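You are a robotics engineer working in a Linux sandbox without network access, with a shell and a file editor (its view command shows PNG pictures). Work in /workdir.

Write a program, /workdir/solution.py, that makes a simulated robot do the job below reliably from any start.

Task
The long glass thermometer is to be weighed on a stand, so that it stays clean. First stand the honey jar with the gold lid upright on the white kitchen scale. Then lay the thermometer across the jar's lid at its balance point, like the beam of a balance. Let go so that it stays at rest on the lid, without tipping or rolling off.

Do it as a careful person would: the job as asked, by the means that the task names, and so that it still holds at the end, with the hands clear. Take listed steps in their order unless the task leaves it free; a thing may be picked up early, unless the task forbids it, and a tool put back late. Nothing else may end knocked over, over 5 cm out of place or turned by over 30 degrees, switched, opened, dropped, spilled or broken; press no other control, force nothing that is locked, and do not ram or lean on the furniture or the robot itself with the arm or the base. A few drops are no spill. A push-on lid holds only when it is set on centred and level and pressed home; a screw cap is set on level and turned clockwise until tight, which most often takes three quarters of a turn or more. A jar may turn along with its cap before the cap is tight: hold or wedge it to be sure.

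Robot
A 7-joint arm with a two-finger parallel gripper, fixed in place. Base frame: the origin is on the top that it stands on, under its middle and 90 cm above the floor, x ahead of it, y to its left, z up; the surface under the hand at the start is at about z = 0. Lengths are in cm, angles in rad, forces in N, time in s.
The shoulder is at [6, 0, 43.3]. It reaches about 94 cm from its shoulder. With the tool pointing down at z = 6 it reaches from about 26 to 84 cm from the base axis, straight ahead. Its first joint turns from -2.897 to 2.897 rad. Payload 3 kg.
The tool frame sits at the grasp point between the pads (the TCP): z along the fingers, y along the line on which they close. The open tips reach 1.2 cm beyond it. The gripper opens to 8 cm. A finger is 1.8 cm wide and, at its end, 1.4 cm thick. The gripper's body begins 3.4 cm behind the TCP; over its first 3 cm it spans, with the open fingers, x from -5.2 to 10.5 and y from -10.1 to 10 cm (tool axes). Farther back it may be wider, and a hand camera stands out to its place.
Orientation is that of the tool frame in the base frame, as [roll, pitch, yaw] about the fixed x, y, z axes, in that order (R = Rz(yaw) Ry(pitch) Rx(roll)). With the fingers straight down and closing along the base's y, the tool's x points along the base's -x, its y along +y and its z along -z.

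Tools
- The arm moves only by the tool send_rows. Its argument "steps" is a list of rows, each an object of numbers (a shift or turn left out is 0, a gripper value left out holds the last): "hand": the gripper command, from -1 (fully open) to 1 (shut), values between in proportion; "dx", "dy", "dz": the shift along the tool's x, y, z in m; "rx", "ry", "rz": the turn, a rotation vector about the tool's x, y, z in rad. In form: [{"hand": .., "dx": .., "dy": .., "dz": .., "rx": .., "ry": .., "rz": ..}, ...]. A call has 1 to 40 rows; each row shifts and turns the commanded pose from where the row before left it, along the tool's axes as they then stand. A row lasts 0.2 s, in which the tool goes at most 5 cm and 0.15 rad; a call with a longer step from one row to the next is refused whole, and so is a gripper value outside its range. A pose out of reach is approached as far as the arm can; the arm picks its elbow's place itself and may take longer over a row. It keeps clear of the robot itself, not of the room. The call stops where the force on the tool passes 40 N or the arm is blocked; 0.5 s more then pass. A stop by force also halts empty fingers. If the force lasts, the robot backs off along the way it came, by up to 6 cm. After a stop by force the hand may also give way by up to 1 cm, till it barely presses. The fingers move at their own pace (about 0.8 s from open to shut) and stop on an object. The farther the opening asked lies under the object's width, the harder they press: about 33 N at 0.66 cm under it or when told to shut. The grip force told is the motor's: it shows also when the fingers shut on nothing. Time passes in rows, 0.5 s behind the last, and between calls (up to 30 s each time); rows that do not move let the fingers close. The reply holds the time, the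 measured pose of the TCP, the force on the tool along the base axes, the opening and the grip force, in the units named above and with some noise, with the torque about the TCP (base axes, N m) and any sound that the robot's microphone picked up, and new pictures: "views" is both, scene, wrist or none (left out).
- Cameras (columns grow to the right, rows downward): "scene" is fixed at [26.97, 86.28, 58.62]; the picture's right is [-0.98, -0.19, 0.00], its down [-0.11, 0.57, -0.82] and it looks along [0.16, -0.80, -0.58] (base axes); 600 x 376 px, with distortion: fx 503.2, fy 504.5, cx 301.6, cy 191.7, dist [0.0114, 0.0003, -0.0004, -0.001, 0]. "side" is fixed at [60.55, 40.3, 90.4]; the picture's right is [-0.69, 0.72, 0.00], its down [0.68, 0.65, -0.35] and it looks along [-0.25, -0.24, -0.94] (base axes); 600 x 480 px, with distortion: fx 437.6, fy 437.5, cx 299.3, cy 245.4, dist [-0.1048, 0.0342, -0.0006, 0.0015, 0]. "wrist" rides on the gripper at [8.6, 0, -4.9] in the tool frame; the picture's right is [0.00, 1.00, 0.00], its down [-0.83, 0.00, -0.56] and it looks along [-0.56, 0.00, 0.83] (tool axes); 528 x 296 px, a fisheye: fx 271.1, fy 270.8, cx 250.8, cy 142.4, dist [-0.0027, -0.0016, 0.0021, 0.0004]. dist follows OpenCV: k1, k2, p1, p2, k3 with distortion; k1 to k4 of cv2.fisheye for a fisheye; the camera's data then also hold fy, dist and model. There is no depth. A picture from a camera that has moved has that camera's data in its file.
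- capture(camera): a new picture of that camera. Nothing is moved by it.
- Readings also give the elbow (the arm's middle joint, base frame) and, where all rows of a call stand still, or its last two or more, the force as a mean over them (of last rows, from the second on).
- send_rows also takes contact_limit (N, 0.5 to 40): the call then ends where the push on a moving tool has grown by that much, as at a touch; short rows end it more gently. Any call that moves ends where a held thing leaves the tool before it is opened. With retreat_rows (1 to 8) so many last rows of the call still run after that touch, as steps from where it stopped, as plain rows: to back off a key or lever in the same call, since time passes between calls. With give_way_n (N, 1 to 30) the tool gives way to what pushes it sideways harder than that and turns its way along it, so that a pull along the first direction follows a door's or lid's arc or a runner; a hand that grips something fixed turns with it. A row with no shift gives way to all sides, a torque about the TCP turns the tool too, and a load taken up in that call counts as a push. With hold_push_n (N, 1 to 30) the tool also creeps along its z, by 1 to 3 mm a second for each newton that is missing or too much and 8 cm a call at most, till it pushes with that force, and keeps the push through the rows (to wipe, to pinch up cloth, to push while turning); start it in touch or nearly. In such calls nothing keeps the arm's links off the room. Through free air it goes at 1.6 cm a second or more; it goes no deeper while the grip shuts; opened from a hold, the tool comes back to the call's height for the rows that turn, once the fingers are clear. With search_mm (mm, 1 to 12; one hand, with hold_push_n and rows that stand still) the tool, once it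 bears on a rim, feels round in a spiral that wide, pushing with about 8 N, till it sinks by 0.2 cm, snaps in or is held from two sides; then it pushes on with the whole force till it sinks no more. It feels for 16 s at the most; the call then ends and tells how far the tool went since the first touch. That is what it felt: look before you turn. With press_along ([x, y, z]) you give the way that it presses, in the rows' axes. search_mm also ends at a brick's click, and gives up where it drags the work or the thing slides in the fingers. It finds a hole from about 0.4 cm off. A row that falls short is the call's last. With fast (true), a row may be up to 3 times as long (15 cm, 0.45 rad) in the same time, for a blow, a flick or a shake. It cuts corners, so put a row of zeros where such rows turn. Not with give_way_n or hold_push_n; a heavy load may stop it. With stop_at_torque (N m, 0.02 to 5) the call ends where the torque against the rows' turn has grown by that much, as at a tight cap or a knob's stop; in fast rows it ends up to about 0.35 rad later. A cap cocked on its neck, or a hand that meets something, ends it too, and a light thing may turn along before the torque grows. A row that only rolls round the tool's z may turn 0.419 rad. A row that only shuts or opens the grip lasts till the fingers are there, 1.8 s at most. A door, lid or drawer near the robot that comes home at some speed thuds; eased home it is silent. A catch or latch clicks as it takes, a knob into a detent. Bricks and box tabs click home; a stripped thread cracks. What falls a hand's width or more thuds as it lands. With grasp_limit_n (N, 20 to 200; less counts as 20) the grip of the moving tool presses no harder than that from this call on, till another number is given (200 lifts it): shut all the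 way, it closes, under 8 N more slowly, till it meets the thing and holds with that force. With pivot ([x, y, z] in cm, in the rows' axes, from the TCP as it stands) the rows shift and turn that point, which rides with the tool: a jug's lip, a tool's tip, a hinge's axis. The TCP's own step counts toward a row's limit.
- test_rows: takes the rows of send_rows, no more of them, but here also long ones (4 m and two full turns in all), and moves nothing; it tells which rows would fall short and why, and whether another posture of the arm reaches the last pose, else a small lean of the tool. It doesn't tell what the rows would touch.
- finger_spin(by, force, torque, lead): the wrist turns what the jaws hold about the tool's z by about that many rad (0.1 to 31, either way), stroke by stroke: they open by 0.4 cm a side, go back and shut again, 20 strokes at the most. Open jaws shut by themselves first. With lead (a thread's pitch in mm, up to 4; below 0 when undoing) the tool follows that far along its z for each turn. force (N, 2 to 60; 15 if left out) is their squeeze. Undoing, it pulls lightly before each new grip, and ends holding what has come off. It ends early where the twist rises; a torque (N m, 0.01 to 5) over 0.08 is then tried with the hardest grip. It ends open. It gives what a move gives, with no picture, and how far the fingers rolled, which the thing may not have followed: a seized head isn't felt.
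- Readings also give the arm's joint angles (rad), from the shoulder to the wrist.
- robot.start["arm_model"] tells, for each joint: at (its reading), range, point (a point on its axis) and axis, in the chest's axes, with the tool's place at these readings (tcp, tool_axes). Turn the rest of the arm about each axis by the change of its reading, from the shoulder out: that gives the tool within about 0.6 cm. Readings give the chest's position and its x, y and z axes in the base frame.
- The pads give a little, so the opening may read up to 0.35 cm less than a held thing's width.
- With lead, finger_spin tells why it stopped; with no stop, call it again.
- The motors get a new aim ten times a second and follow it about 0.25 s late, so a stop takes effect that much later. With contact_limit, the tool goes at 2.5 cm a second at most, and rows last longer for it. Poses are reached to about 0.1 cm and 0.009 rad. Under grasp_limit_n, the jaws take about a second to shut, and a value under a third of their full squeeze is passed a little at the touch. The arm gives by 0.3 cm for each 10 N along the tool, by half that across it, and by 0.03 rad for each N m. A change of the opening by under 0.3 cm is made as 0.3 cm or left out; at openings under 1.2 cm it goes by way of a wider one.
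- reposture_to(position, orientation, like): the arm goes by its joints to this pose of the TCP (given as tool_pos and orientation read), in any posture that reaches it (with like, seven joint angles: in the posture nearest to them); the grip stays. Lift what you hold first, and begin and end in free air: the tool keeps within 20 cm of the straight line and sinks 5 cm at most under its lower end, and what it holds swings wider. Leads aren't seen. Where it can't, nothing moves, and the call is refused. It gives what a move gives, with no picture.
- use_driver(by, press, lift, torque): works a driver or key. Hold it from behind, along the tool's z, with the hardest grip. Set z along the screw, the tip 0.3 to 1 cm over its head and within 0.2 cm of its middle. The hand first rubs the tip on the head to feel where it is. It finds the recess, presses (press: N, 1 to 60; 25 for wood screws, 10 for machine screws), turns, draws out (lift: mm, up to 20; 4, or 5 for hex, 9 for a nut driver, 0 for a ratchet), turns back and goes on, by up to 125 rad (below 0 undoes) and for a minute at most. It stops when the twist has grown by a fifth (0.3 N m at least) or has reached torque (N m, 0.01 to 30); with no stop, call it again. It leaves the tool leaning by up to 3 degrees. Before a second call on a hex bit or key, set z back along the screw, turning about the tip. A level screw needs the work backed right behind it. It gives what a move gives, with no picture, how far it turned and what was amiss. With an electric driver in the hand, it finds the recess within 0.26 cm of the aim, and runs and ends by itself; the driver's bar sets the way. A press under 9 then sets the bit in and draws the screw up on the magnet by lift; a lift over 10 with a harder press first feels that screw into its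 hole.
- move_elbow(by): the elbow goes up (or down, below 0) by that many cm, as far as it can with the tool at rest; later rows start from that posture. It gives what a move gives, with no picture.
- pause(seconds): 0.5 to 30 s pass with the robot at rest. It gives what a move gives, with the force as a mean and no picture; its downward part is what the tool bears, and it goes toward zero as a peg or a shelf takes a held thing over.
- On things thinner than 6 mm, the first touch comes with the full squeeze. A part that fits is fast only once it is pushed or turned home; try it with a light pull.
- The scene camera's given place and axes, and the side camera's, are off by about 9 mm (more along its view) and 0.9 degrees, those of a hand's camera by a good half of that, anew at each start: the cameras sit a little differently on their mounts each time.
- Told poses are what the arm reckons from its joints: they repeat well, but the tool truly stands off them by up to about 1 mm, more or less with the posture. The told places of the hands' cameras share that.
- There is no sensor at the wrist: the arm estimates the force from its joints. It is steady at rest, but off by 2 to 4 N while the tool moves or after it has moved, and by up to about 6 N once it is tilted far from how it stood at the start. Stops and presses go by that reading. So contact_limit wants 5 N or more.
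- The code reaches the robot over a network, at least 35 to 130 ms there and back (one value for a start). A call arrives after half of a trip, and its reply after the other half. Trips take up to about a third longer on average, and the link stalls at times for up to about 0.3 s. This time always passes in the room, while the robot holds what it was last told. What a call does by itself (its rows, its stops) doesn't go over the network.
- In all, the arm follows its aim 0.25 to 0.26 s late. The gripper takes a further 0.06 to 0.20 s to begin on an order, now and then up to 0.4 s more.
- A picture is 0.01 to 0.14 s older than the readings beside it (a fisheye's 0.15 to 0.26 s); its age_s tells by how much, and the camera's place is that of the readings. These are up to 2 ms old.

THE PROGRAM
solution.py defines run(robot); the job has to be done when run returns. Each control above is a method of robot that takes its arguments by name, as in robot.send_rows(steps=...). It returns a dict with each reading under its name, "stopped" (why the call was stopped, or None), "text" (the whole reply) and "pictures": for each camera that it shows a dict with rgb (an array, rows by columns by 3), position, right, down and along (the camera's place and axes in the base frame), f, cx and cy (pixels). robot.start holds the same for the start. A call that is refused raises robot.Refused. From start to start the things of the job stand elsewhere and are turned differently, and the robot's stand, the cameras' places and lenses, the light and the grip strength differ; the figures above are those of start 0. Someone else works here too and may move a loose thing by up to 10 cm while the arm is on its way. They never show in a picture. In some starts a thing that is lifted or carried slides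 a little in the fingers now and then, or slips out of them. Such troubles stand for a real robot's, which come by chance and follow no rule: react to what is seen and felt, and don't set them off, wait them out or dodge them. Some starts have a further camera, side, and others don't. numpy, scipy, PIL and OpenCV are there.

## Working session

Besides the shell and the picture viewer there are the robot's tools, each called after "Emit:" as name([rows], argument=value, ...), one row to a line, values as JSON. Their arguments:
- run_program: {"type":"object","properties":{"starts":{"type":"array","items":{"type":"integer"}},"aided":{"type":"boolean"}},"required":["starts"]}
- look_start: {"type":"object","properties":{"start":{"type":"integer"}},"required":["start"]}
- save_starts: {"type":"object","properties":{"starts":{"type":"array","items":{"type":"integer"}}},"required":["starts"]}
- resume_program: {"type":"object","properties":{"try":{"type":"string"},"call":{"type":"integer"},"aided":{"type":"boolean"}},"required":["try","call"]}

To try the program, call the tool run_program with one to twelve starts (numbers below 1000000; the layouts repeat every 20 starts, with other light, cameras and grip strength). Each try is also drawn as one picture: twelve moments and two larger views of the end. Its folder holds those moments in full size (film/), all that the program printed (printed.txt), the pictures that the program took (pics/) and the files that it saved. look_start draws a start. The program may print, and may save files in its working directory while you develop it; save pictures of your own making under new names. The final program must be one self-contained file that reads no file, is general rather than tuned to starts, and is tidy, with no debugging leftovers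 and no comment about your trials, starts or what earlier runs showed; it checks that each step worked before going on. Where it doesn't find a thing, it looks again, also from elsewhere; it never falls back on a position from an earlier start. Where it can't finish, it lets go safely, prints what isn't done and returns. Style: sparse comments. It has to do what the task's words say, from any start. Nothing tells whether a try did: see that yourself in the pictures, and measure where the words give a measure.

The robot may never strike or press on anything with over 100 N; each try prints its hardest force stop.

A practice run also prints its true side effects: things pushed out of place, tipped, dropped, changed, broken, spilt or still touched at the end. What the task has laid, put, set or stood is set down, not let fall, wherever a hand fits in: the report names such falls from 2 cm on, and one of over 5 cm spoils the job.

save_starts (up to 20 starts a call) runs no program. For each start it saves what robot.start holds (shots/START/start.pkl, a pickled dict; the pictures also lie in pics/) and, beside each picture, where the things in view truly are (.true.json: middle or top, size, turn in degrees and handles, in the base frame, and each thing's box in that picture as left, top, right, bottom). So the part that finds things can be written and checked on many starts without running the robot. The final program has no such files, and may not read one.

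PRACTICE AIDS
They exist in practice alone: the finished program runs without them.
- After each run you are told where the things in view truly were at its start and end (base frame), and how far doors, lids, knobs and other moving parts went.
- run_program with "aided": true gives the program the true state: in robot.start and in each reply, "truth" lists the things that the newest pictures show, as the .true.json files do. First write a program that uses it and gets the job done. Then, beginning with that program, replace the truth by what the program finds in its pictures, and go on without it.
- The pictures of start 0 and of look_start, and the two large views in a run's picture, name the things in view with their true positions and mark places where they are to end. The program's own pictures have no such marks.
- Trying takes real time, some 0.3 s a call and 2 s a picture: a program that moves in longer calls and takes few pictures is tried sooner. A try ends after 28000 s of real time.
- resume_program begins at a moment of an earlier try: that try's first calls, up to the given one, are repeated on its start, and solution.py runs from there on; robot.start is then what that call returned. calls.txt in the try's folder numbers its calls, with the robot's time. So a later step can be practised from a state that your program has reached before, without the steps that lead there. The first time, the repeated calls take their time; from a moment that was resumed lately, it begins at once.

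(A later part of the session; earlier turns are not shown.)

Emit:
run_program(starts=[100,101,102,103,104,105,106,107,108,109,110,111])

```text
start 100: the program ran to its end; ended at 145 s after 75 calls; force stops 0; side effects: none; picture: runs/034_start100/film.png
truly, at the start (base frame, cm): honey jar middle [56.0, 43.6, 4.8], turned 49.0 degrees; kitchen scale pan top [33.1, 23.5, 1.8], turned -135.0 degrees; lab thermometer middle [56.9, 23.6, 0.6], turned -145.0 degrees; lid middle [56.0, 43.6, 9.3], turned 49.0 degrees; kitchen scale tare button middle [21.8, 26.9, 1.9], slid to -0.0 (shut 0.0, open 0.2); kitchen scale middle [31.8, 24.7, 0.9], turned -135.0 degrees
truly, at the end (base frame, cm): honey jar middle [33.2, 23.6, 6.6], turned 49.0 degrees; kitchen scale pan top [33.1, 23.5, 1.8], turned -135.0 degrees; lab thermometer middle [34.0, 24.0, 12.3], turned -146.0 degrees; lid middle [33.2, 23.6, 11.1], turned 49.0 degrees; kitchen scale middle [31.8, 24.7, 0.9], turned -135.0 degrees; kitchen scale tare button middle [21.8, 26.9, 1.9], slid to -0.0 (shut 0.0, open 0.2); kettle lid middle [77.8, 8.8, 21.5], turned to -0.0 degrees (shut 0.0, open 82.0); kettle switch middle [70.2, 16.8, 3.8], turned to 0.0 degrees (shut 0.0, open 14.0); stock pot lid middle [38.5, -27.2, 27.9], turned -127.0 degrees; kettle middle [75.1, 8.1, 11.4], turned -165.0 degrees
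truly, parts that move: kitchen scale tare button slides from 0 (shut) to 2 (open) mm: -0 at the start, -0 to -0 on the way, -0 at the end; kettle switch turns from 0 (shut) to 14 (open) degrees: 0 at the start, 0 to 0 on the way, 0 at the end; kettle lid turns from 0 (shut) to 82 (open) degrees: -0 at the start, -0 to -0 on the way, -0 at the end; narrow top drawer slides from 0 (shut) to 420 (open) mm: 0 at the start, 0 to 0 on the way, 0 at the end
Done: the jar stands on the scale and the thermometer rests on its lid.

start 101: the program ran to its end; ended at 136 s after 65 calls; force stops 0; side effects: none; picture: runs/034_start101/film.png
truly, at the start (base frame, cm): honey jar middle [51.7, 38.3, 4.8], turned -93.0 degrees; kitchen scale pan top [33.1, 23.5, 1.8], turned -135.0 degrees; lab thermometer middle [54.3, 15.8, 0.6], turned 23.0 degrees; lid middle [51.7, 38.3, 9.3], turned -93.0 degrees; kitchen scale middle [31.8, 24.8, 0.9], turned -135.0 degrees; kettle switch middle [70.2, 16.9, 3.8], turned to 0.0 degrees (shut 0.0, open 14.0); kettle lid middle [77.8, 8.8, 21.5], turned to -0.0 degrees (shut 0.0, open 82.0); kitchen scale tare button middle [21.8, 26.9, 1.9], slid to -0.0 (shut 0.0, open 0.2); kettle middle [75.1, 8.2, 11.4], turned -165.0 degrees; kettle base middle [78.1, 9.0, 1.2], turned -165.0 degrees
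truly, at the end (base frame, cm): honey jar middle [33.3, 23.6, 6.6], turned -95.0 degrees; kitchen scale pan top [33.1, 23.5, 1.8], turned -135.0 degrees; lab thermometer middle [32.6, 23.2, 12.3], turned 23.0 degrees; lid middle [33.3, 23.6, 11.1], turned -95.0 degrees; kitchen scale middle [31.8, 24.8, 0.9], turned -135.0 degrees; kitchen scale tare button middle [21.8, 26.9, 1.9], slid to -0.0 (shut 0.0, open 0.2); kettle lid middle [77.8, 8.8, 21.5], turned to -0.0 degrees (shut 0.0, open 82.0); kettle switch middle [70.2, 16.9, 3.8], turned to 0.0 degrees (shut 0.0, open 14.0); stock pot lid middle [38.5, -27.2, 27.9], turned -127.0 degrees; kettle middle [75.1, 8.2, 11.4], turned -165.0 degrees
truly, parts that move: kettle switch turns from 0 (shut) to 14 (open) degrees: 0 at the start, 0 to 0 on the way, 0 at the end; kettle lid turns from 0 (shut) to 82 (open) degrees: -0 at the start, -0 to -0 on the way, -0 at the end; kitchen scale tare button slides from 0 (shut) to 2 (open) mm: -0 at the start, -0 to -0 on the way, -0 at the end; narrow top drawer slides from 0 (shut) to 420 (open) mm: 0 at the start, 0 to 0 on the way, 0 at the end
Done: the jar stands on the scale and the thermometer rests on its lid.

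start 102: the program ran to its end; ended at 124 s after 65 calls; force stops 0; side effects: none; picture: runs/034_start102/film.png
truly, at the start (base frame, cm): honey jar middle [53.7, 37.8, 4.8], turned 118.0 degrees; kitchen scale pan top [33.1, 23.5, 1.8], turned -135.0 degrees; lab thermometer middle [58.5, 23.1, 0.6], turned 69.0 degrees; lid middle [53.7, 37.8, 9.3], turned 118.0 degrees; kitchen scale tare button middle [21.8, 26.9, 1.9], slid to -0.0 (shut 0.0, open 0.2); kitchen scale middle [31.8, 24.7, 0.9], turned -135.0 degrees
truly, at the end (base frame, cm): honey jar middle [33.1, 23.6, 6.6], turned 117.0 degrees; kitchen scale pan top [33.1, 23.5, 1.8], turned -135.0 degrees; lab thermometer middle [32.8, 22.8, 12.3], turned 69.0 degrees; lid middle [33.1, 23.6, 11.1], turned 117.0 degrees; kitchen scale middle [31.8, 24.7, 0.9], turned -135.0 degrees; kitchen scale tare button middle [21.8, 26.9, 1.9], slid to -0.0 (shut 0.0, open 0.2); kettle lid middle [77.8, 8.8, 21.5], turned to -0.0 degrees (shut 0.0, open 82.0); kettle switch middle [70.2, 16.8, 3.8], turned to 0.0 degrees (shut 0.0, open 14.0); stock pot lid middle [38.5, -27.2, 27.9], turned -127.0 degrees; kettle middle [75.1, 8.1, 11.4], turned -165.0 degrees
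truly, parts that move: kitchen scale tare button slides from 0 (shut) to 2 (open) mm: -0 at the start, -0 to -0 on the way, -0 at the end; kettle lid turns from 0 (shut) to 82 (open) degrees: -0 at the start, -0 to -0 on the way, -0 at the end; kettle switch turns from 0 (shut) to 14 (open) degrees: 0 at the start, 0 to 0 on the way, 0 at the end; narrow top drawer slides from 0 (shut) to 420 (open) mm: 0 at the start, 0 to 0 on the way, 0 at the end
Done: the jar stands on the scale and the thermometer rests on its lid.

start 103: the program ran to its end; ended at 140 s after 69 calls; force stops 0; side effects: none; picture: runs/034_start103/film.png
truly, at the start (base frame, cm): honey jar middle [61.9, 45.2, 4.8], turned 113.0 degrees; kitchen scale pan top [33.1, 23.5, 1.8], turned -135.0 degrees; lab thermometer middle [57.6, 19.3, 0.6], turned -116.0 degrees; lid middle [61.9, 45.2, 9.3], turned 113.0 degrees; kitchen scale tare button middle [21.8, 26.9, 1.9], slid to -0.0 (shut 0.0, open 0.2); kitchen scale middle [31.8, 24.7, 0.9], turned -135.0 degrees
truly, at the end (base frame, cm): honey jar middle [33.2, 23.5, 6.6], turned 112.0 degrees; kitchen scale pan top [33.1, 23.5, 1.8], turned -135.0 degrees; lab thermometer middle [33.4, 24.3, 12.3], turned -116.0 degrees; lid middle [33.2, 23.5, 11.1], turned 112.0 degrees; kitchen scale middle [31.8, 24.7, 0.9], turned -135.0 degrees; kitchen scale tare button middle [21.8, 26.9, 1.9], slid to -0.0 (shut 0.0, open 0.2); kettle lid middle [77.8, 8.8, 21.5], turned to -0.0 degrees (shut 0.0, open 82.0); kettle switch middle [70.2, 16.8, 3.8], turned to 0.0 degrees (shut 0.0, open 14.0); stock pot lid middle [38.5, -27.2, 27.9], turned -127.0 degrees; kettle middle [75.1, 8.1, 11.4], turned -165.0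 degrees
truly, parts that move: kitchen scale tare button slides from 0 (shut) to 2 (open) mm: -0 at the start, -0 to -0 on the way, -0 at the end; kettle lid turns from 0 (shut) to 82 (open) degrees: -0 at the start, -0 to -0 on the way, -0 at the end; kettle switch turns from 0 (shut) to 14 (open) degrees: 0 at the start, 0 to 0 on the way, 0 at the end; narrow top drawer slides from 0 (shut) to 420 (open) mm: 0 at the start, 0 to 0 on the way, 0 at the end
Done: the jar stands on the scale and the thermometer rests on its lid.

start 104: the program ran to its end; ended at 124 s after 63 calls; force stops 0; side effects: none; picture: runs/034_start104/film.png
truly, at the start (base frame, cm): honey jar middle [56.0, 50.9, 4.8], turned -118.0 degrees; kitchen scale pan top [33.1, 23.5, 1.8], turned -135.0 degrees; lab thermometer middle [55.1, 22.6, 0.6], turned -135.0 degrees; lid middle [56.0, 50.9, 9.3], turned -118.0 degrees; kettle lid middle [77.8, 8.8, 21.5], turned to -0.0 degrees (shut 0.0, open 82.0); kettle switch middle [70.2, 16.9, 3.8], turned to 0.0 degrees (shut 0.0, open 14.0); kettle middle [75.1, 8.2, 11.4], turned -165.0 degrees; kettle base middle [78.1, 9.0, 1.2], turned -165.0 degrees; kitchen scale middle [31.8, 24.8, 0.9], turned -135.0 degrees; stock pot lid middle [38.5, -27.2, 27.9], turned -127.0 degrees; kitchen scale tare button middle [21.8, 26.9, 1.9], slid to -0.0 (shut 0.0, open 0.2); induction plate plug middle [74.3, -27.6, 22.0], turned -135.0 degrees; stock pot middle [38.5, -27.2, 16.1], turned -127.0 degrees
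truly, at the end (base frame, cm): honey jar middle [33.2, 23.5, 6.6], turned -119.0 degrees; kitchen scale pan top [33.1, 23.5, 1.8], turned -135.0 degrees; lab thermometer middle [34.0, 24.1, 12.3], turned -135.0 degrees; lid middle [33.2, 23.5, 11.1], turned -119.0 degrees; kitchen scale middle [31.8, 24.8, 0.9], turned -135.0 degrees; kitchen scale tare button middle [21.8, 26.9, 1.9], slid to -0.0 (shut 0.0, open 0.2); kettle lid middle [77.8, 8.8, 21.5], turned to -0.0 degrees (shut 0.0, open 82.0); kettle switch middle [70.2, 16.9, 3.8], turned to 0.0 degrees (shut 0.0, open 14.0); stock pot lid middle [38.5, -27.2, 27.9], turned -127.0 degrees; kettle middle [75.1, 8.2, 11.4], turned -165.0 degrees
truly, parts that move: kettle lid turns from 0 (shut) to 82 (open) degrees: -0 at the start, -0 to -0 on the way, -0 at the end; kettle switch turns from 0 (shut) to 14 (open) degrees: 0 at the start, 0 to 0 on the way, 0 at the end; kitchen scale tare button slides from 0 (shut) to 2 (open) mm: -0 at the start, -0 to -0 on the way, -0 at the end; narrow top drawer slides from 0 (shut) to 420 (open) mm: 0 at the start, 0 to 0 on the way, 0 at the end
Done: the jar stands on the scale and the thermometer rests on its lid.

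start 105: the program ran to its end; ended at 123 s after 65 calls; force stops 0; side effects: none; picture: runs/034_start105/film.png
truly, at the start (base frame, cm): honey jar middle [57.2, 43.1, 4.8], turned 171.0 degrees; kitchen scale pan top [33.1, 23.5, 1.8], turned -135.0 degrees; lab thermometer middle [56.4, 25.3, 0.6], turned 29.0 degrees; lid middle [57.2, 43.1, 9.3], turned 171.0 degrees; kitchen scale middle [31.8, 24.8, 0.9], turned -135.0 degrees; kettle switch middle [70.2, 16.9, 3.8], turned to 0.0 degrees (shut 0.0, open 14.0); kettle lid middle [77.8, 8.8, 21.5], turned to -0.0 degrees (shut 0.0, open 82.0); kitchen scale tare button middle [21.8, 26.9, 1.9], slid to -0.0 (shut 0.0, open 0.2); kettle middle [75.1, 8.2, 11.4], turned -165.0 degrees; kettle base middle [78.1, 9.0, 1.2], turned -165.0 degrees; measuring jug middle [85.9, 36.5, 7.3], turned -135.0 degrees
truly, at the end (base frame, cm): honey jar middle [33.0, 23.4, 6.6], turned 170.0 degrees; kitchen scale pan top [33.1, 23.5, 1.8], turned -135.0 degrees; lab thermometer middle [32.3, 23.0, 12.3], turned 30.0 degrees; lid middle [33.0, 23.4, 11.1], turned 170.0 degrees; kitchen scale middle [31.8, 24.8, 0.9], turned -135.0 degrees; kitchen scale tare button middle [21.8, 26.9, 1.9], slid to -0.0 (shut 0.0, open 0.2); kettle lid middle [77.8, 8.8, 21.5], turned to -0.0 degrees (shut 0.0, open 82.0); kettle switch middle [70.2, 16.9, 3.8], turned to 0.0 degrees (shut 0.0, open 14.0); stock pot lid middle [38.5, -27.2, 27.9], turned -127.0 degrees; kettle middle [75.1, 8.2, 11.4], turned -165.0 degrees
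truly, parts that move: kettle switch turns from 0 (shut) to 14 (open) degrees: 0 at the start, 0 to 0 on the way, 0 at the end; kettle lid turns from 0 (shut) to 82 (open) degrees: -0 at the start, -0 to -0 on the way, -0 at the end; kitchen scale tare button slides from 0 (shut) to 2 (open) mm: -0 at the start, -0 to -0 on the way, -0 at the end; narrow top drawer slides from 0 (shut) to 420 (open) mm: 0 at the start, 0 to 0 on the way, 0 at the end
Done: the jar stands on the scale and the thermometer rests on its lid.

start 106: the program ran to its end; ended at 168 s after 80 calls; force stops 0; side effects: none; picture: runs/034_start106/film.png
truly, at the start (base frame, cm): honey jar middle [54.4, 38.3, 4.8], turned -54.0 degrees; kitchen scale pan top [33.1, 23.5, 1.8], turned -135.0 degrees; lab thermometer middle [52.6, 27.3, 0.6], turned 143.0 degrees; lid middle [54.4, 38.3, 9.3], turned -54.0 degrees; kitchen scale middle [31.8, 24.7, 0.9], turned -135.0 degrees; kitchen scale tare button middle [21.8, 26.9, 1.9], slid to -0.0 (shut 0.0, open 0.2)
truly, at the end (base frame, cm): honey jar middle [32.9, 23.3, 6.6], turned -54.0 degrees; kitchen scale pan top [33.1, 23.5, 1.8], turned -135.0 degrees; lab thermometer middle [33.4, 23.0, 12.3], turned 143.0 degrees; lid middle [32.9, 23.3, 11.1], turned -54.0 degrees; kitchen scale middle [31.8, 24.7, 0.9], turned -135.0 degrees; kitchen scale tare button middle [21.8, 26.9, 1.9], slid to -0.0 (shut 0.0, open 0.2); kettle lid middle [77.8, 8.8, 21.5], turned to -0.0 degrees (shut 0.0, open 82.0); kettle switch middle [70.2, 16.8, 3.8], turned to 0.0 degrees (shut 0.0, open 14.0); kettle middle [75.1, 8.1, 11.4], turned -165.0 degrees; stock pot lid middle [38.5, -27.2, 27.9], turned -127.0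 degrees
truly, parts that move: kitchen scale tare button slides from 0 (shut) to 2 (open) mm: -0 at the start, -0 to -0 on the way, -0 at the end; kettle switch turns from 0 (shut) to 14 (open) degrees: 0 at the start, 0 to 0 on the way, 0 at the end; kettle lid turns from 0 (shut) to 82 (open) degrees: -0 at the start, -0 to -0 on the way, -0 at the end; narrow top drawer slides from 0 (shut) to 420 (open) mm: 0 at the start, 0 to 0 on the way, 0 at the end; induction plate heat dial turns from 210 (shut) to 0 (open) degrees: 210 at the start, 210 to 210 on the way, 210 at the end
Done: the jar stands on the scale and the thermometer rests on its lid.

start 107: the program ran to its end; ended at 167 s after 79 calls; force stops 0; side effects: none; picture: runs/034_start107/film.png
truly, at the start (base frame, cm): honey jar middle [65.3, 47.7, 4.8], turned 113.0 degrees; kitchen scale pan top [36.6, 27.0, 1.8], turned -135.0 degrees; lab thermometer middle [56.6, 22.4, 0.6], turned 37.0 degrees; lid middle [65.3, 47.7, 9.3], turned 113.0 degrees; stock pot lid middle [42.1, -23.7, 27.9], turned -127.0 degrees; kettle lid middle [81.3, 12.3, 21.5], turned to -0.0 degrees (shut 0.0, open 82.0); stock pot middle [42.1, -23.7, 16.1], turned -127.0 degrees; kitchen scale middle [35.4, 28.3, 0.9], turned -135.0 degrees; kettle middle [78.6, 11.7, 11.4], turned -165.0 degrees; kettle switch middle [73.8, 20.4, 3.8], turned to 0.0 degrees (shut 0.0, open 14.0); induction plate middle [40.6, -22.3, 3.3], turned -135.0 degrees; kitchen scale tare button middle [25.4, 30.5, 1.9], slid to -0.0 (shut 0.0, open 0.2); induction plate heat dial middle [22.5, -15.4, 3.7], turned to 210.0 degrees (shut 210.0, open 0.0); induction plate plug middle [77.8, -24.1, 22.0], turned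 -135.0 degrees; kettle base middle [81.6, 12.5, 1.2], turned -165.0 degrees
truly, at the end (base frame, cm): honey jar middle [36.8, 27.0, 6.6], turned 113.0 degrees; kitchen scale pan top [36.6, 27.0, 1.8], turned -135.0 degrees; lab thermometer middle [36.1, 26.4, 12.3], turned 37.0 degrees; lid middle [36.8, 27.0, 11.1], turned 113.0 degrees; kitchen scale tare button middle [25.4, 30.5, 1.9], slid to -0.0 (shut 0.0, open 0.2); kitchen scale middle [35.4, 28.3, 0.9], turned -135.0 degrees
truly, parts that move: kettle lid turns from 0 (shut) to 82 (open) degrees: -0 at the start, -0 to -0 on the way, -0 at the end; kettle switch turns from 0 (shut) to 14 (open) degrees: 0 at the start, 0 to 0 on the way, 0 at the end; kitchen scale tare button slides from 0 (shut) to 2 (open) mm: -0 at the start, -0 to -0 on the way, -0 at the end; induction plate heat dial turns from 210 (shut) to 0 (open) degrees: 210 at the start, 210 to 210 on the way, 210 at the end; narrow top drawer slides from 0 (shut) to 420 (open) mm: 0 at the start, 0 to 0 on the way, 0 at the end
Done: the jar stands on the scale and the thermometer rests on its lid.

start 108: the program ran to its end; ended at 235 s after 109 calls; force stops 0; side effects: none; picture: runs/034_start108/film.png
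truly, at the start (base frame, cm): honey jar middle [48.6, 41.4, 4.8], turned -70.0 degrees; kitchen scale pan top [33.1, 23.5, 1.8], turned -135.0 degrees; lab thermometer middle [61.1, 21.2, 0.6], turned -132.0 degrees; lid middle [48.6, 41.4, 9.3], turned -70.0 degrees; stock pot lid middle [38.5, -27.2, 27.9], turned -127.0 degrees; stock pot middle [38.5, -27.2, 16.1], turned -127.0 degrees; kettle lid middle [77.8, 8.8, 21.5], turned to -0.0 degrees (shut 0.0, open 82.0); induction plate middle [37.1, -25.8, 3.3], turned -135.0 degrees; induction plate heat dial middle [19.0, -19.0, 3.7], turned to 210.0 degrees (shut 210.0, open 0.0); kettle middle [75.1, 8.2, 11.4], turned -165.0 degrees; kitchen scale middle [31.8, 24.8, 0.9], turned -135.0 degrees; kettle switch middle [70.2, 16.9, 3.8], turned to 0.0 degrees (shut 0.0, open 14.0)
truly, at the end (base frame, cm): honey jar middle [32.9, 23.4, 6.6], turned -69.0 degrees; kitchen scale pan top [33.1, 23.5, 1.8], turned -135.0 degrees; lab thermometer middle [33.5, 24.0, 12.3], turned -133.0 degrees; lid middle [32.9, 23.4, 11.1], turned -69.0 degrees; kitchen scale middle [31.8, 24.8, 0.9], turned -135.0 degrees; kitchen scale tare button middle [21.8, 26.9, 1.9], slid to -0.0 (shut 0.0, open 0.2); kettle lid middle [77.8, 8.8, 21.5], turned to -0.0 degrees (shut 0.0, open 82.0); kettle switch middle [70.2, 16.9, 3.8], turned to 0.0 degrees (shut 0.0, open 14.0); stock pot lid middle [38.5, -27.2, 27.9], turned -127.0 degrees; kettle middle [75.1, 8.2, 11.4], turned -165.0 degrees
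truly, parts that move: kettle lid turns from 0 (shut) to 82 (open) degrees: -0 at the start, -0 to -0 on the way, -0 at the end; induction plate heat dial turns from 210 (shut) to 0 (open) degrees: 210 at the start, 210 to 210 on the way, 210 at the end; kettle switch turns from 0 (shut) to 14 (open) degrees: 0 at the start, 0 to 0 on the way, 0 at the end; kitchen scale tare button slides from 0 (shut) to 2 (open) mm: -0 at the start, -0 to -0 on the way, -0 at the end; narrow top drawer slides from 0 (shut) to 420 (open) mm: 0 at the start, 0 to 0 on the way, 0 at the end
Done: the jar stands on the scale and the thermometer rests on its lid.

start 109: the program ran to its end; ended at 175 s after 84 calls; force stops 0; side effects: none; picture: runs/034_start109/film.png
truly, at the start (base frame, cm): honey jar middle [54.9, 40.2, 4.8], turned -142.0 degrees; kitchen scale pan top [33.1, 23.5, 1.8], turned -135.0 degrees; lab thermometer middle [60.0, 18.7, 0.6], turned -130.0 degrees; lid middle [54.9, 40.2, 9.3], turned -142.0 degrees; kitchen scale tare button middle [21.8, 26.9, 1.9], slid to -0.0 (shut 0.0, open 0.2); kitchen scale middle [31.8, 24.8, 0.9], turned -135.0 degrees
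truly, at the end (base frame, cm): honey jar middle [33.1, 23.3, 6.6], turned -143.0 degrees; kitchen scale pan top [33.1, 23.5, 1.8], turned -135.0 degrees; lab thermometer middle [33.7, 24.0, 12.3], turned -130.0 degrees; lid middle [33.1, 23.3, 11.1], turned -143.0 degrees; kitchen scale middle [31.8, 24.8, 0.9], turned -135.0 degrees; kitchen scale tare button middle [21.8, 26.9, 1.9], slid to -0.0 (shut 0.0, open 0.2); kettle lid middle [77.8, 8.8, 21.5], turned to -0.0 degrees (shut 0.0, open 82.0); kettle switch middle [70.2, 16.9, 3.8], turned to 0.0 degrees (shut 0.0, open 14.0); stock pot lid middle [38.5, -27.2, 27.9], turned -127.0 degrees; kettle middle [75.1, 8.2, 11.4], turned -165.0 degrees
truly, parts that move: kitchen scale tare button slides from 0 (shut) to 2 (open) mm: -0 at the start, -0 to -0 on the way, -0 at the end; kettle lid turns from 0 (shut) to 82 (open) degrees: -0 at the start, -0 to -0 on the way, -0 at the end; kettle switch turns from 0 (shut) to 14 (open) degrees: 0 at the start, 0 to 0 on the way, 0 at the end; narrow top drawer slides from 0 (shut) to 420 (open) mm: 0 at the start, 0 to 0 on the way, 0 at the end
Done: the jar stands on the scale and the thermometer rests on its lid.

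start 110: the program ran to its end; ended at 163 s after 79 calls; force stops 0; side effects: none; picture: runs/034_start110/film.png
truly, at the start (base frame, cm): honey jar middle [55.3, 45.3, 4.8], turned 130.0 degrees; kitchen scale pan top [33.1, 23.5, 1.8], turned -135.0 degrees; lab thermometer middle [58.7, 19.0, 0.6], turned -152.0 degrees; lid middle [55.3, 45.3, 9.3], turned 130.0 degrees; kitchen scale middle [31.8, 24.8, 0.9], turned -135.0 degrees; kitchen scale tare button middle [21.8, 26.9, 1.9], slid to -0.0 (shut 0.0, open 0.2)
truly, at the end (base frame, cm): honey jar middle [33.4, 23.3, 6.6], turned 130.0 degrees; kitchen scale pan top [33.1, 23.5, 1.8], turned -135.0 degrees; lab thermometer middle [34.0, 23.7, 12.3], turned -152.0 degrees; lid middle [33.4, 23.3, 11.1], turned 130.0 degrees; kitchen scale middle [31.8, 24.8, 0.9], turned -135.0 degrees; kitchen scale tare button middle [21.8, 26.9, 1.9], slid to -0.0 (shut 0.0, open 0.2); kettle switch middle [70.2, 16.9, 3.8], turned to 0.0 degrees (shut 0.0, open 14.0); stock pot lid middle [38.5, -27.2, 27.9], turned -127.0 degrees; kettle middle [75.1, 8.2, 11.4], turned -165.0 degrees
truly, parts that move: kitchen scale tare button slides from 0 (shut) to 2 (open) mm: -0 at the start, -0 to -0 on the way, -0 at the end; kettle lid turns from 0 (shut) to 82 (open) degrees: -0 at the start, -0 to -0 on the way, -0 at the end; kettle switch turns from 0 (shut) to 14 (open) degrees: 0 at the start, 0 to 0 on the way, 0 at the end; narrow top drawer slides from 0 (shut) to 420 (open) mm: 0 at the start, 0 to 0 on the way, 0 at the end
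Done: the jar stands on the scale and the thermometer rests on its lid.

start 111: the program ran to its end; ended at 130 s after 65 calls; force stops 0; side effects: none; picture: runs/034_start111/film.png
truly, at the start (base frame, cm): honey jar middle [57.9, 51.1, 4.8], turned -157.0 degrees; kitchen scale pan top [33.1, 23.5, 1.8], turned -135.0 degrees; lab thermometer middle [59.1, 23.5, 0.6], turned -128.0 degrees; lid middle [57.9, 51.1, 9.3], turned -157.0 degrees; kettle lid middle [77.8, 8.8, 21.5], turned to -0.0 degrees (shut 0.0, open 82.0); kettle switch middle [70.2, 16.8, 3.8], turned to 0.0 degrees (shut 0.0, open 14.0); kettle middle [75.1, 8.1, 11.4], turned -165.0 degrees; kettle base middle [78.1, 9.0, 1.2], turned -165.0 degrees; kitchen scale middle [31.8, 24.7, 0.9], turned -135.0 degrees; stock pot lid middle [38.5, -27.2, 27.9], turned -127.0 degrees; kitchen scale tare button middle [21.8, 26.9, 1.9], slid to -0.0 (shut 0.0, open 0.2); induction plate plug middle [74.3, -27.6, 22.0], turned -135.0 degrees; stock pot middle [38.5, -27.2, 16.1], turned -127.0 degrees; measuring jug middle [85.9, 36.4, 7.3], turned -135.0 degrees
truly, at the end (base frame, cm): honey jar middle [32.7, 23.3, 6.6], turned -156.0 degrees; kitchen scale pan top [33.1, 23.5, 1.8], turned -135.0 degrees; lab thermometer middle [33.2, 24.0, 12.3], turned -128.0 degrees; lid middle [32.7, 23.3, 11.1], turned -156.0 degrees; kitchen scale middle [31.8, 24.7, 0.9], turned -135.0 degrees; kitchen scale tare button middle [21.8, 26.9, 1.9], slid to -0.0 (shut 0.0, open 0.2); kettle lid middle [77.8, 8.8, 21.5], turned to -0.0 degrees (shut 0.0, open 82.0); kettle switch middle [70.2, 16.8, 3.8], turned to 0.0 degrees (shut 0.0, open 14.0); kettle middle [75.1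, 8.1, 11.4], turned -165.0 degrees; stock pot lid middle [38.5, -27.2, 27.9], turned -127.0 degrees
truly, parts that move: kettle lid turns from 0 (shut) to 82 (open) degrees: -0 at the start, -0 to -0 on the way, -0 at the end; kettle switch turns from 0 (shut) to 14 (open) degrees: 0 at the start, 0 to 0 on the way, 0 at the end; kitchen scale tare button slides from 0 (shut) to 2 (open) mm: -0 at the start, -0 to -0 on the way, -0 at the end; narrow top drawer slides from 0 (shut) to 420 (open) mm: 0 at the start, 0 to 0 on the way, 0 at the end
Done: the jar stands on the scale and the thermometer rests on its lid.
```

```bash
cd /workdir; md5sum solution.py dev/main.py; ls runs/034_start108 runs/034_start108/film; sed -n 1,115p runs/034_start108/calls.txt | cut -c1-170
```

```text
a037448c21b1ff429a80768f9cc16f0d  solution.py
a037448c21b1ff429a80768f9cc16f0d  dev/main.py
runs/034_start108:
calls.txt
film
film.png
pics
printed.txt
solution.py

runs/034_start108/film:
00_0s.png
01_1s.png
02_22s.png
03_45s.png
04_63s.png
05_82s.png
06_98s.png
07_119s.png
08_145s.png
09_174s.png
10_208s.png
11_235s.png
1 0.1 s capture
2 0.4 s capture
3 0.6 s capture
4 5.5 s send_rows
5 7.7 s reposture_to
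6 9.4 s send_rows
7 12.1 s reposture_to
8 13.0 s send_rows
9 15.8 s reposture_to
10 16.7 s send_rows
11 21.8 s reposture_to
12 22.8 s send_rows
13 24.1 s send_rows
14 25.6 s reposture_to
15 29.9 s send_rows
16 30.8 s send_rows
17 33.5 s send_rows
18 34.5 s send_rows
19 36.4 s send_rows
20 37.3 s send_rows
21 38.3 s send_rows
22 40.1 s send_rows
23 41.1 s send_rows
24 44.9 s send_rows
25 45.8 s send_rows
26 47.5 s send_rows
27 50.0 s send_rows
28 51.0 s send_rows
29 52.0 s send_rows
30 53.7 s send_rows
31 54.6 s send_rows
32 55.8 s send_rows
33 56.8 s send_rows
34 58.2 s send_rows
35 59.4 s send_rows
36 62.5 s reposture_to
37 63.5 s send_rows
38 64.9 s send_rows
39 67.5 s reposture_to
40 68.4 s send_rows
41 73.0 s reposture_to
42 73.9 s send_rows
43 76.5 s reposture_to
44 77.4 s send_rows
45 81.9 s send_rows
46 84.6 s reposture_to
47 92.6 s send_rows
48 96.2 s send_rows
49 97.9 s send_rows
50 100.2 s send_rows
51 101.9 s send_rows
52 102.9 s send_rows
53 104.9 s send_rows
54 106.6 s send_rows
55 108.0 s send_rows
56 109.4 s send_rows
57 111.2 s send_rows
58 112.4 s reposture_to
59 113.3 s send_rows
60 118.5 s send_rows
61 120.6 s reposture_to
62 128.6 s send_rows
63 129.5 s send_rows
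64 132.2 s pause
65 134.3 s send_rows
66 135.7 s send_rows
67 137.0 s send_rows
68 138.3 s reposture_to
69 139.3 s send_rows
70 144.5 s reposture_to
71 145.5 s send_rows
72 151.3 s send_rows
73 153.6 s reposture_to
74 161.5 s send_rows
75 165.1 s send_rows
76 166.9 s send_rows
77 169.3 s send_rows
78 171.5 s send_rows
79 172.4 s send_rows
80 174.2 s send_rows
81 176.0 s send_rows
82 177.4 s send_rows
83 178.7 s send_rows
84 180.5 s send_rows
85 181.5 s reposture_to
86 182.4 s send_rows
87 187.7 s send_rows
88 188.9 s reposture_to
89 196.9 s send_rows
90 197.8 s send_rows
91 202.4 s send_rows
92 203.4 s send_rows
93 205.1 s send_rows
94 206.3 s send_rows
95 208.3 s send_rows
96 211.6 s send_rows
97 212.6 s send_rows
98 213.9 s send_rows
99 217.6 s send_rows
100 218.8 s send_rows
101 219.8 s send_rows
102 221.6 s send_rows
103 223.6 s send_rows
104 224.9 s send_rows
105 225.9 s send_rows
106 228.9 s reposture_to
107 229.9 s send_rows
108 234.3 s pause
109 235.2 s send_rows
```

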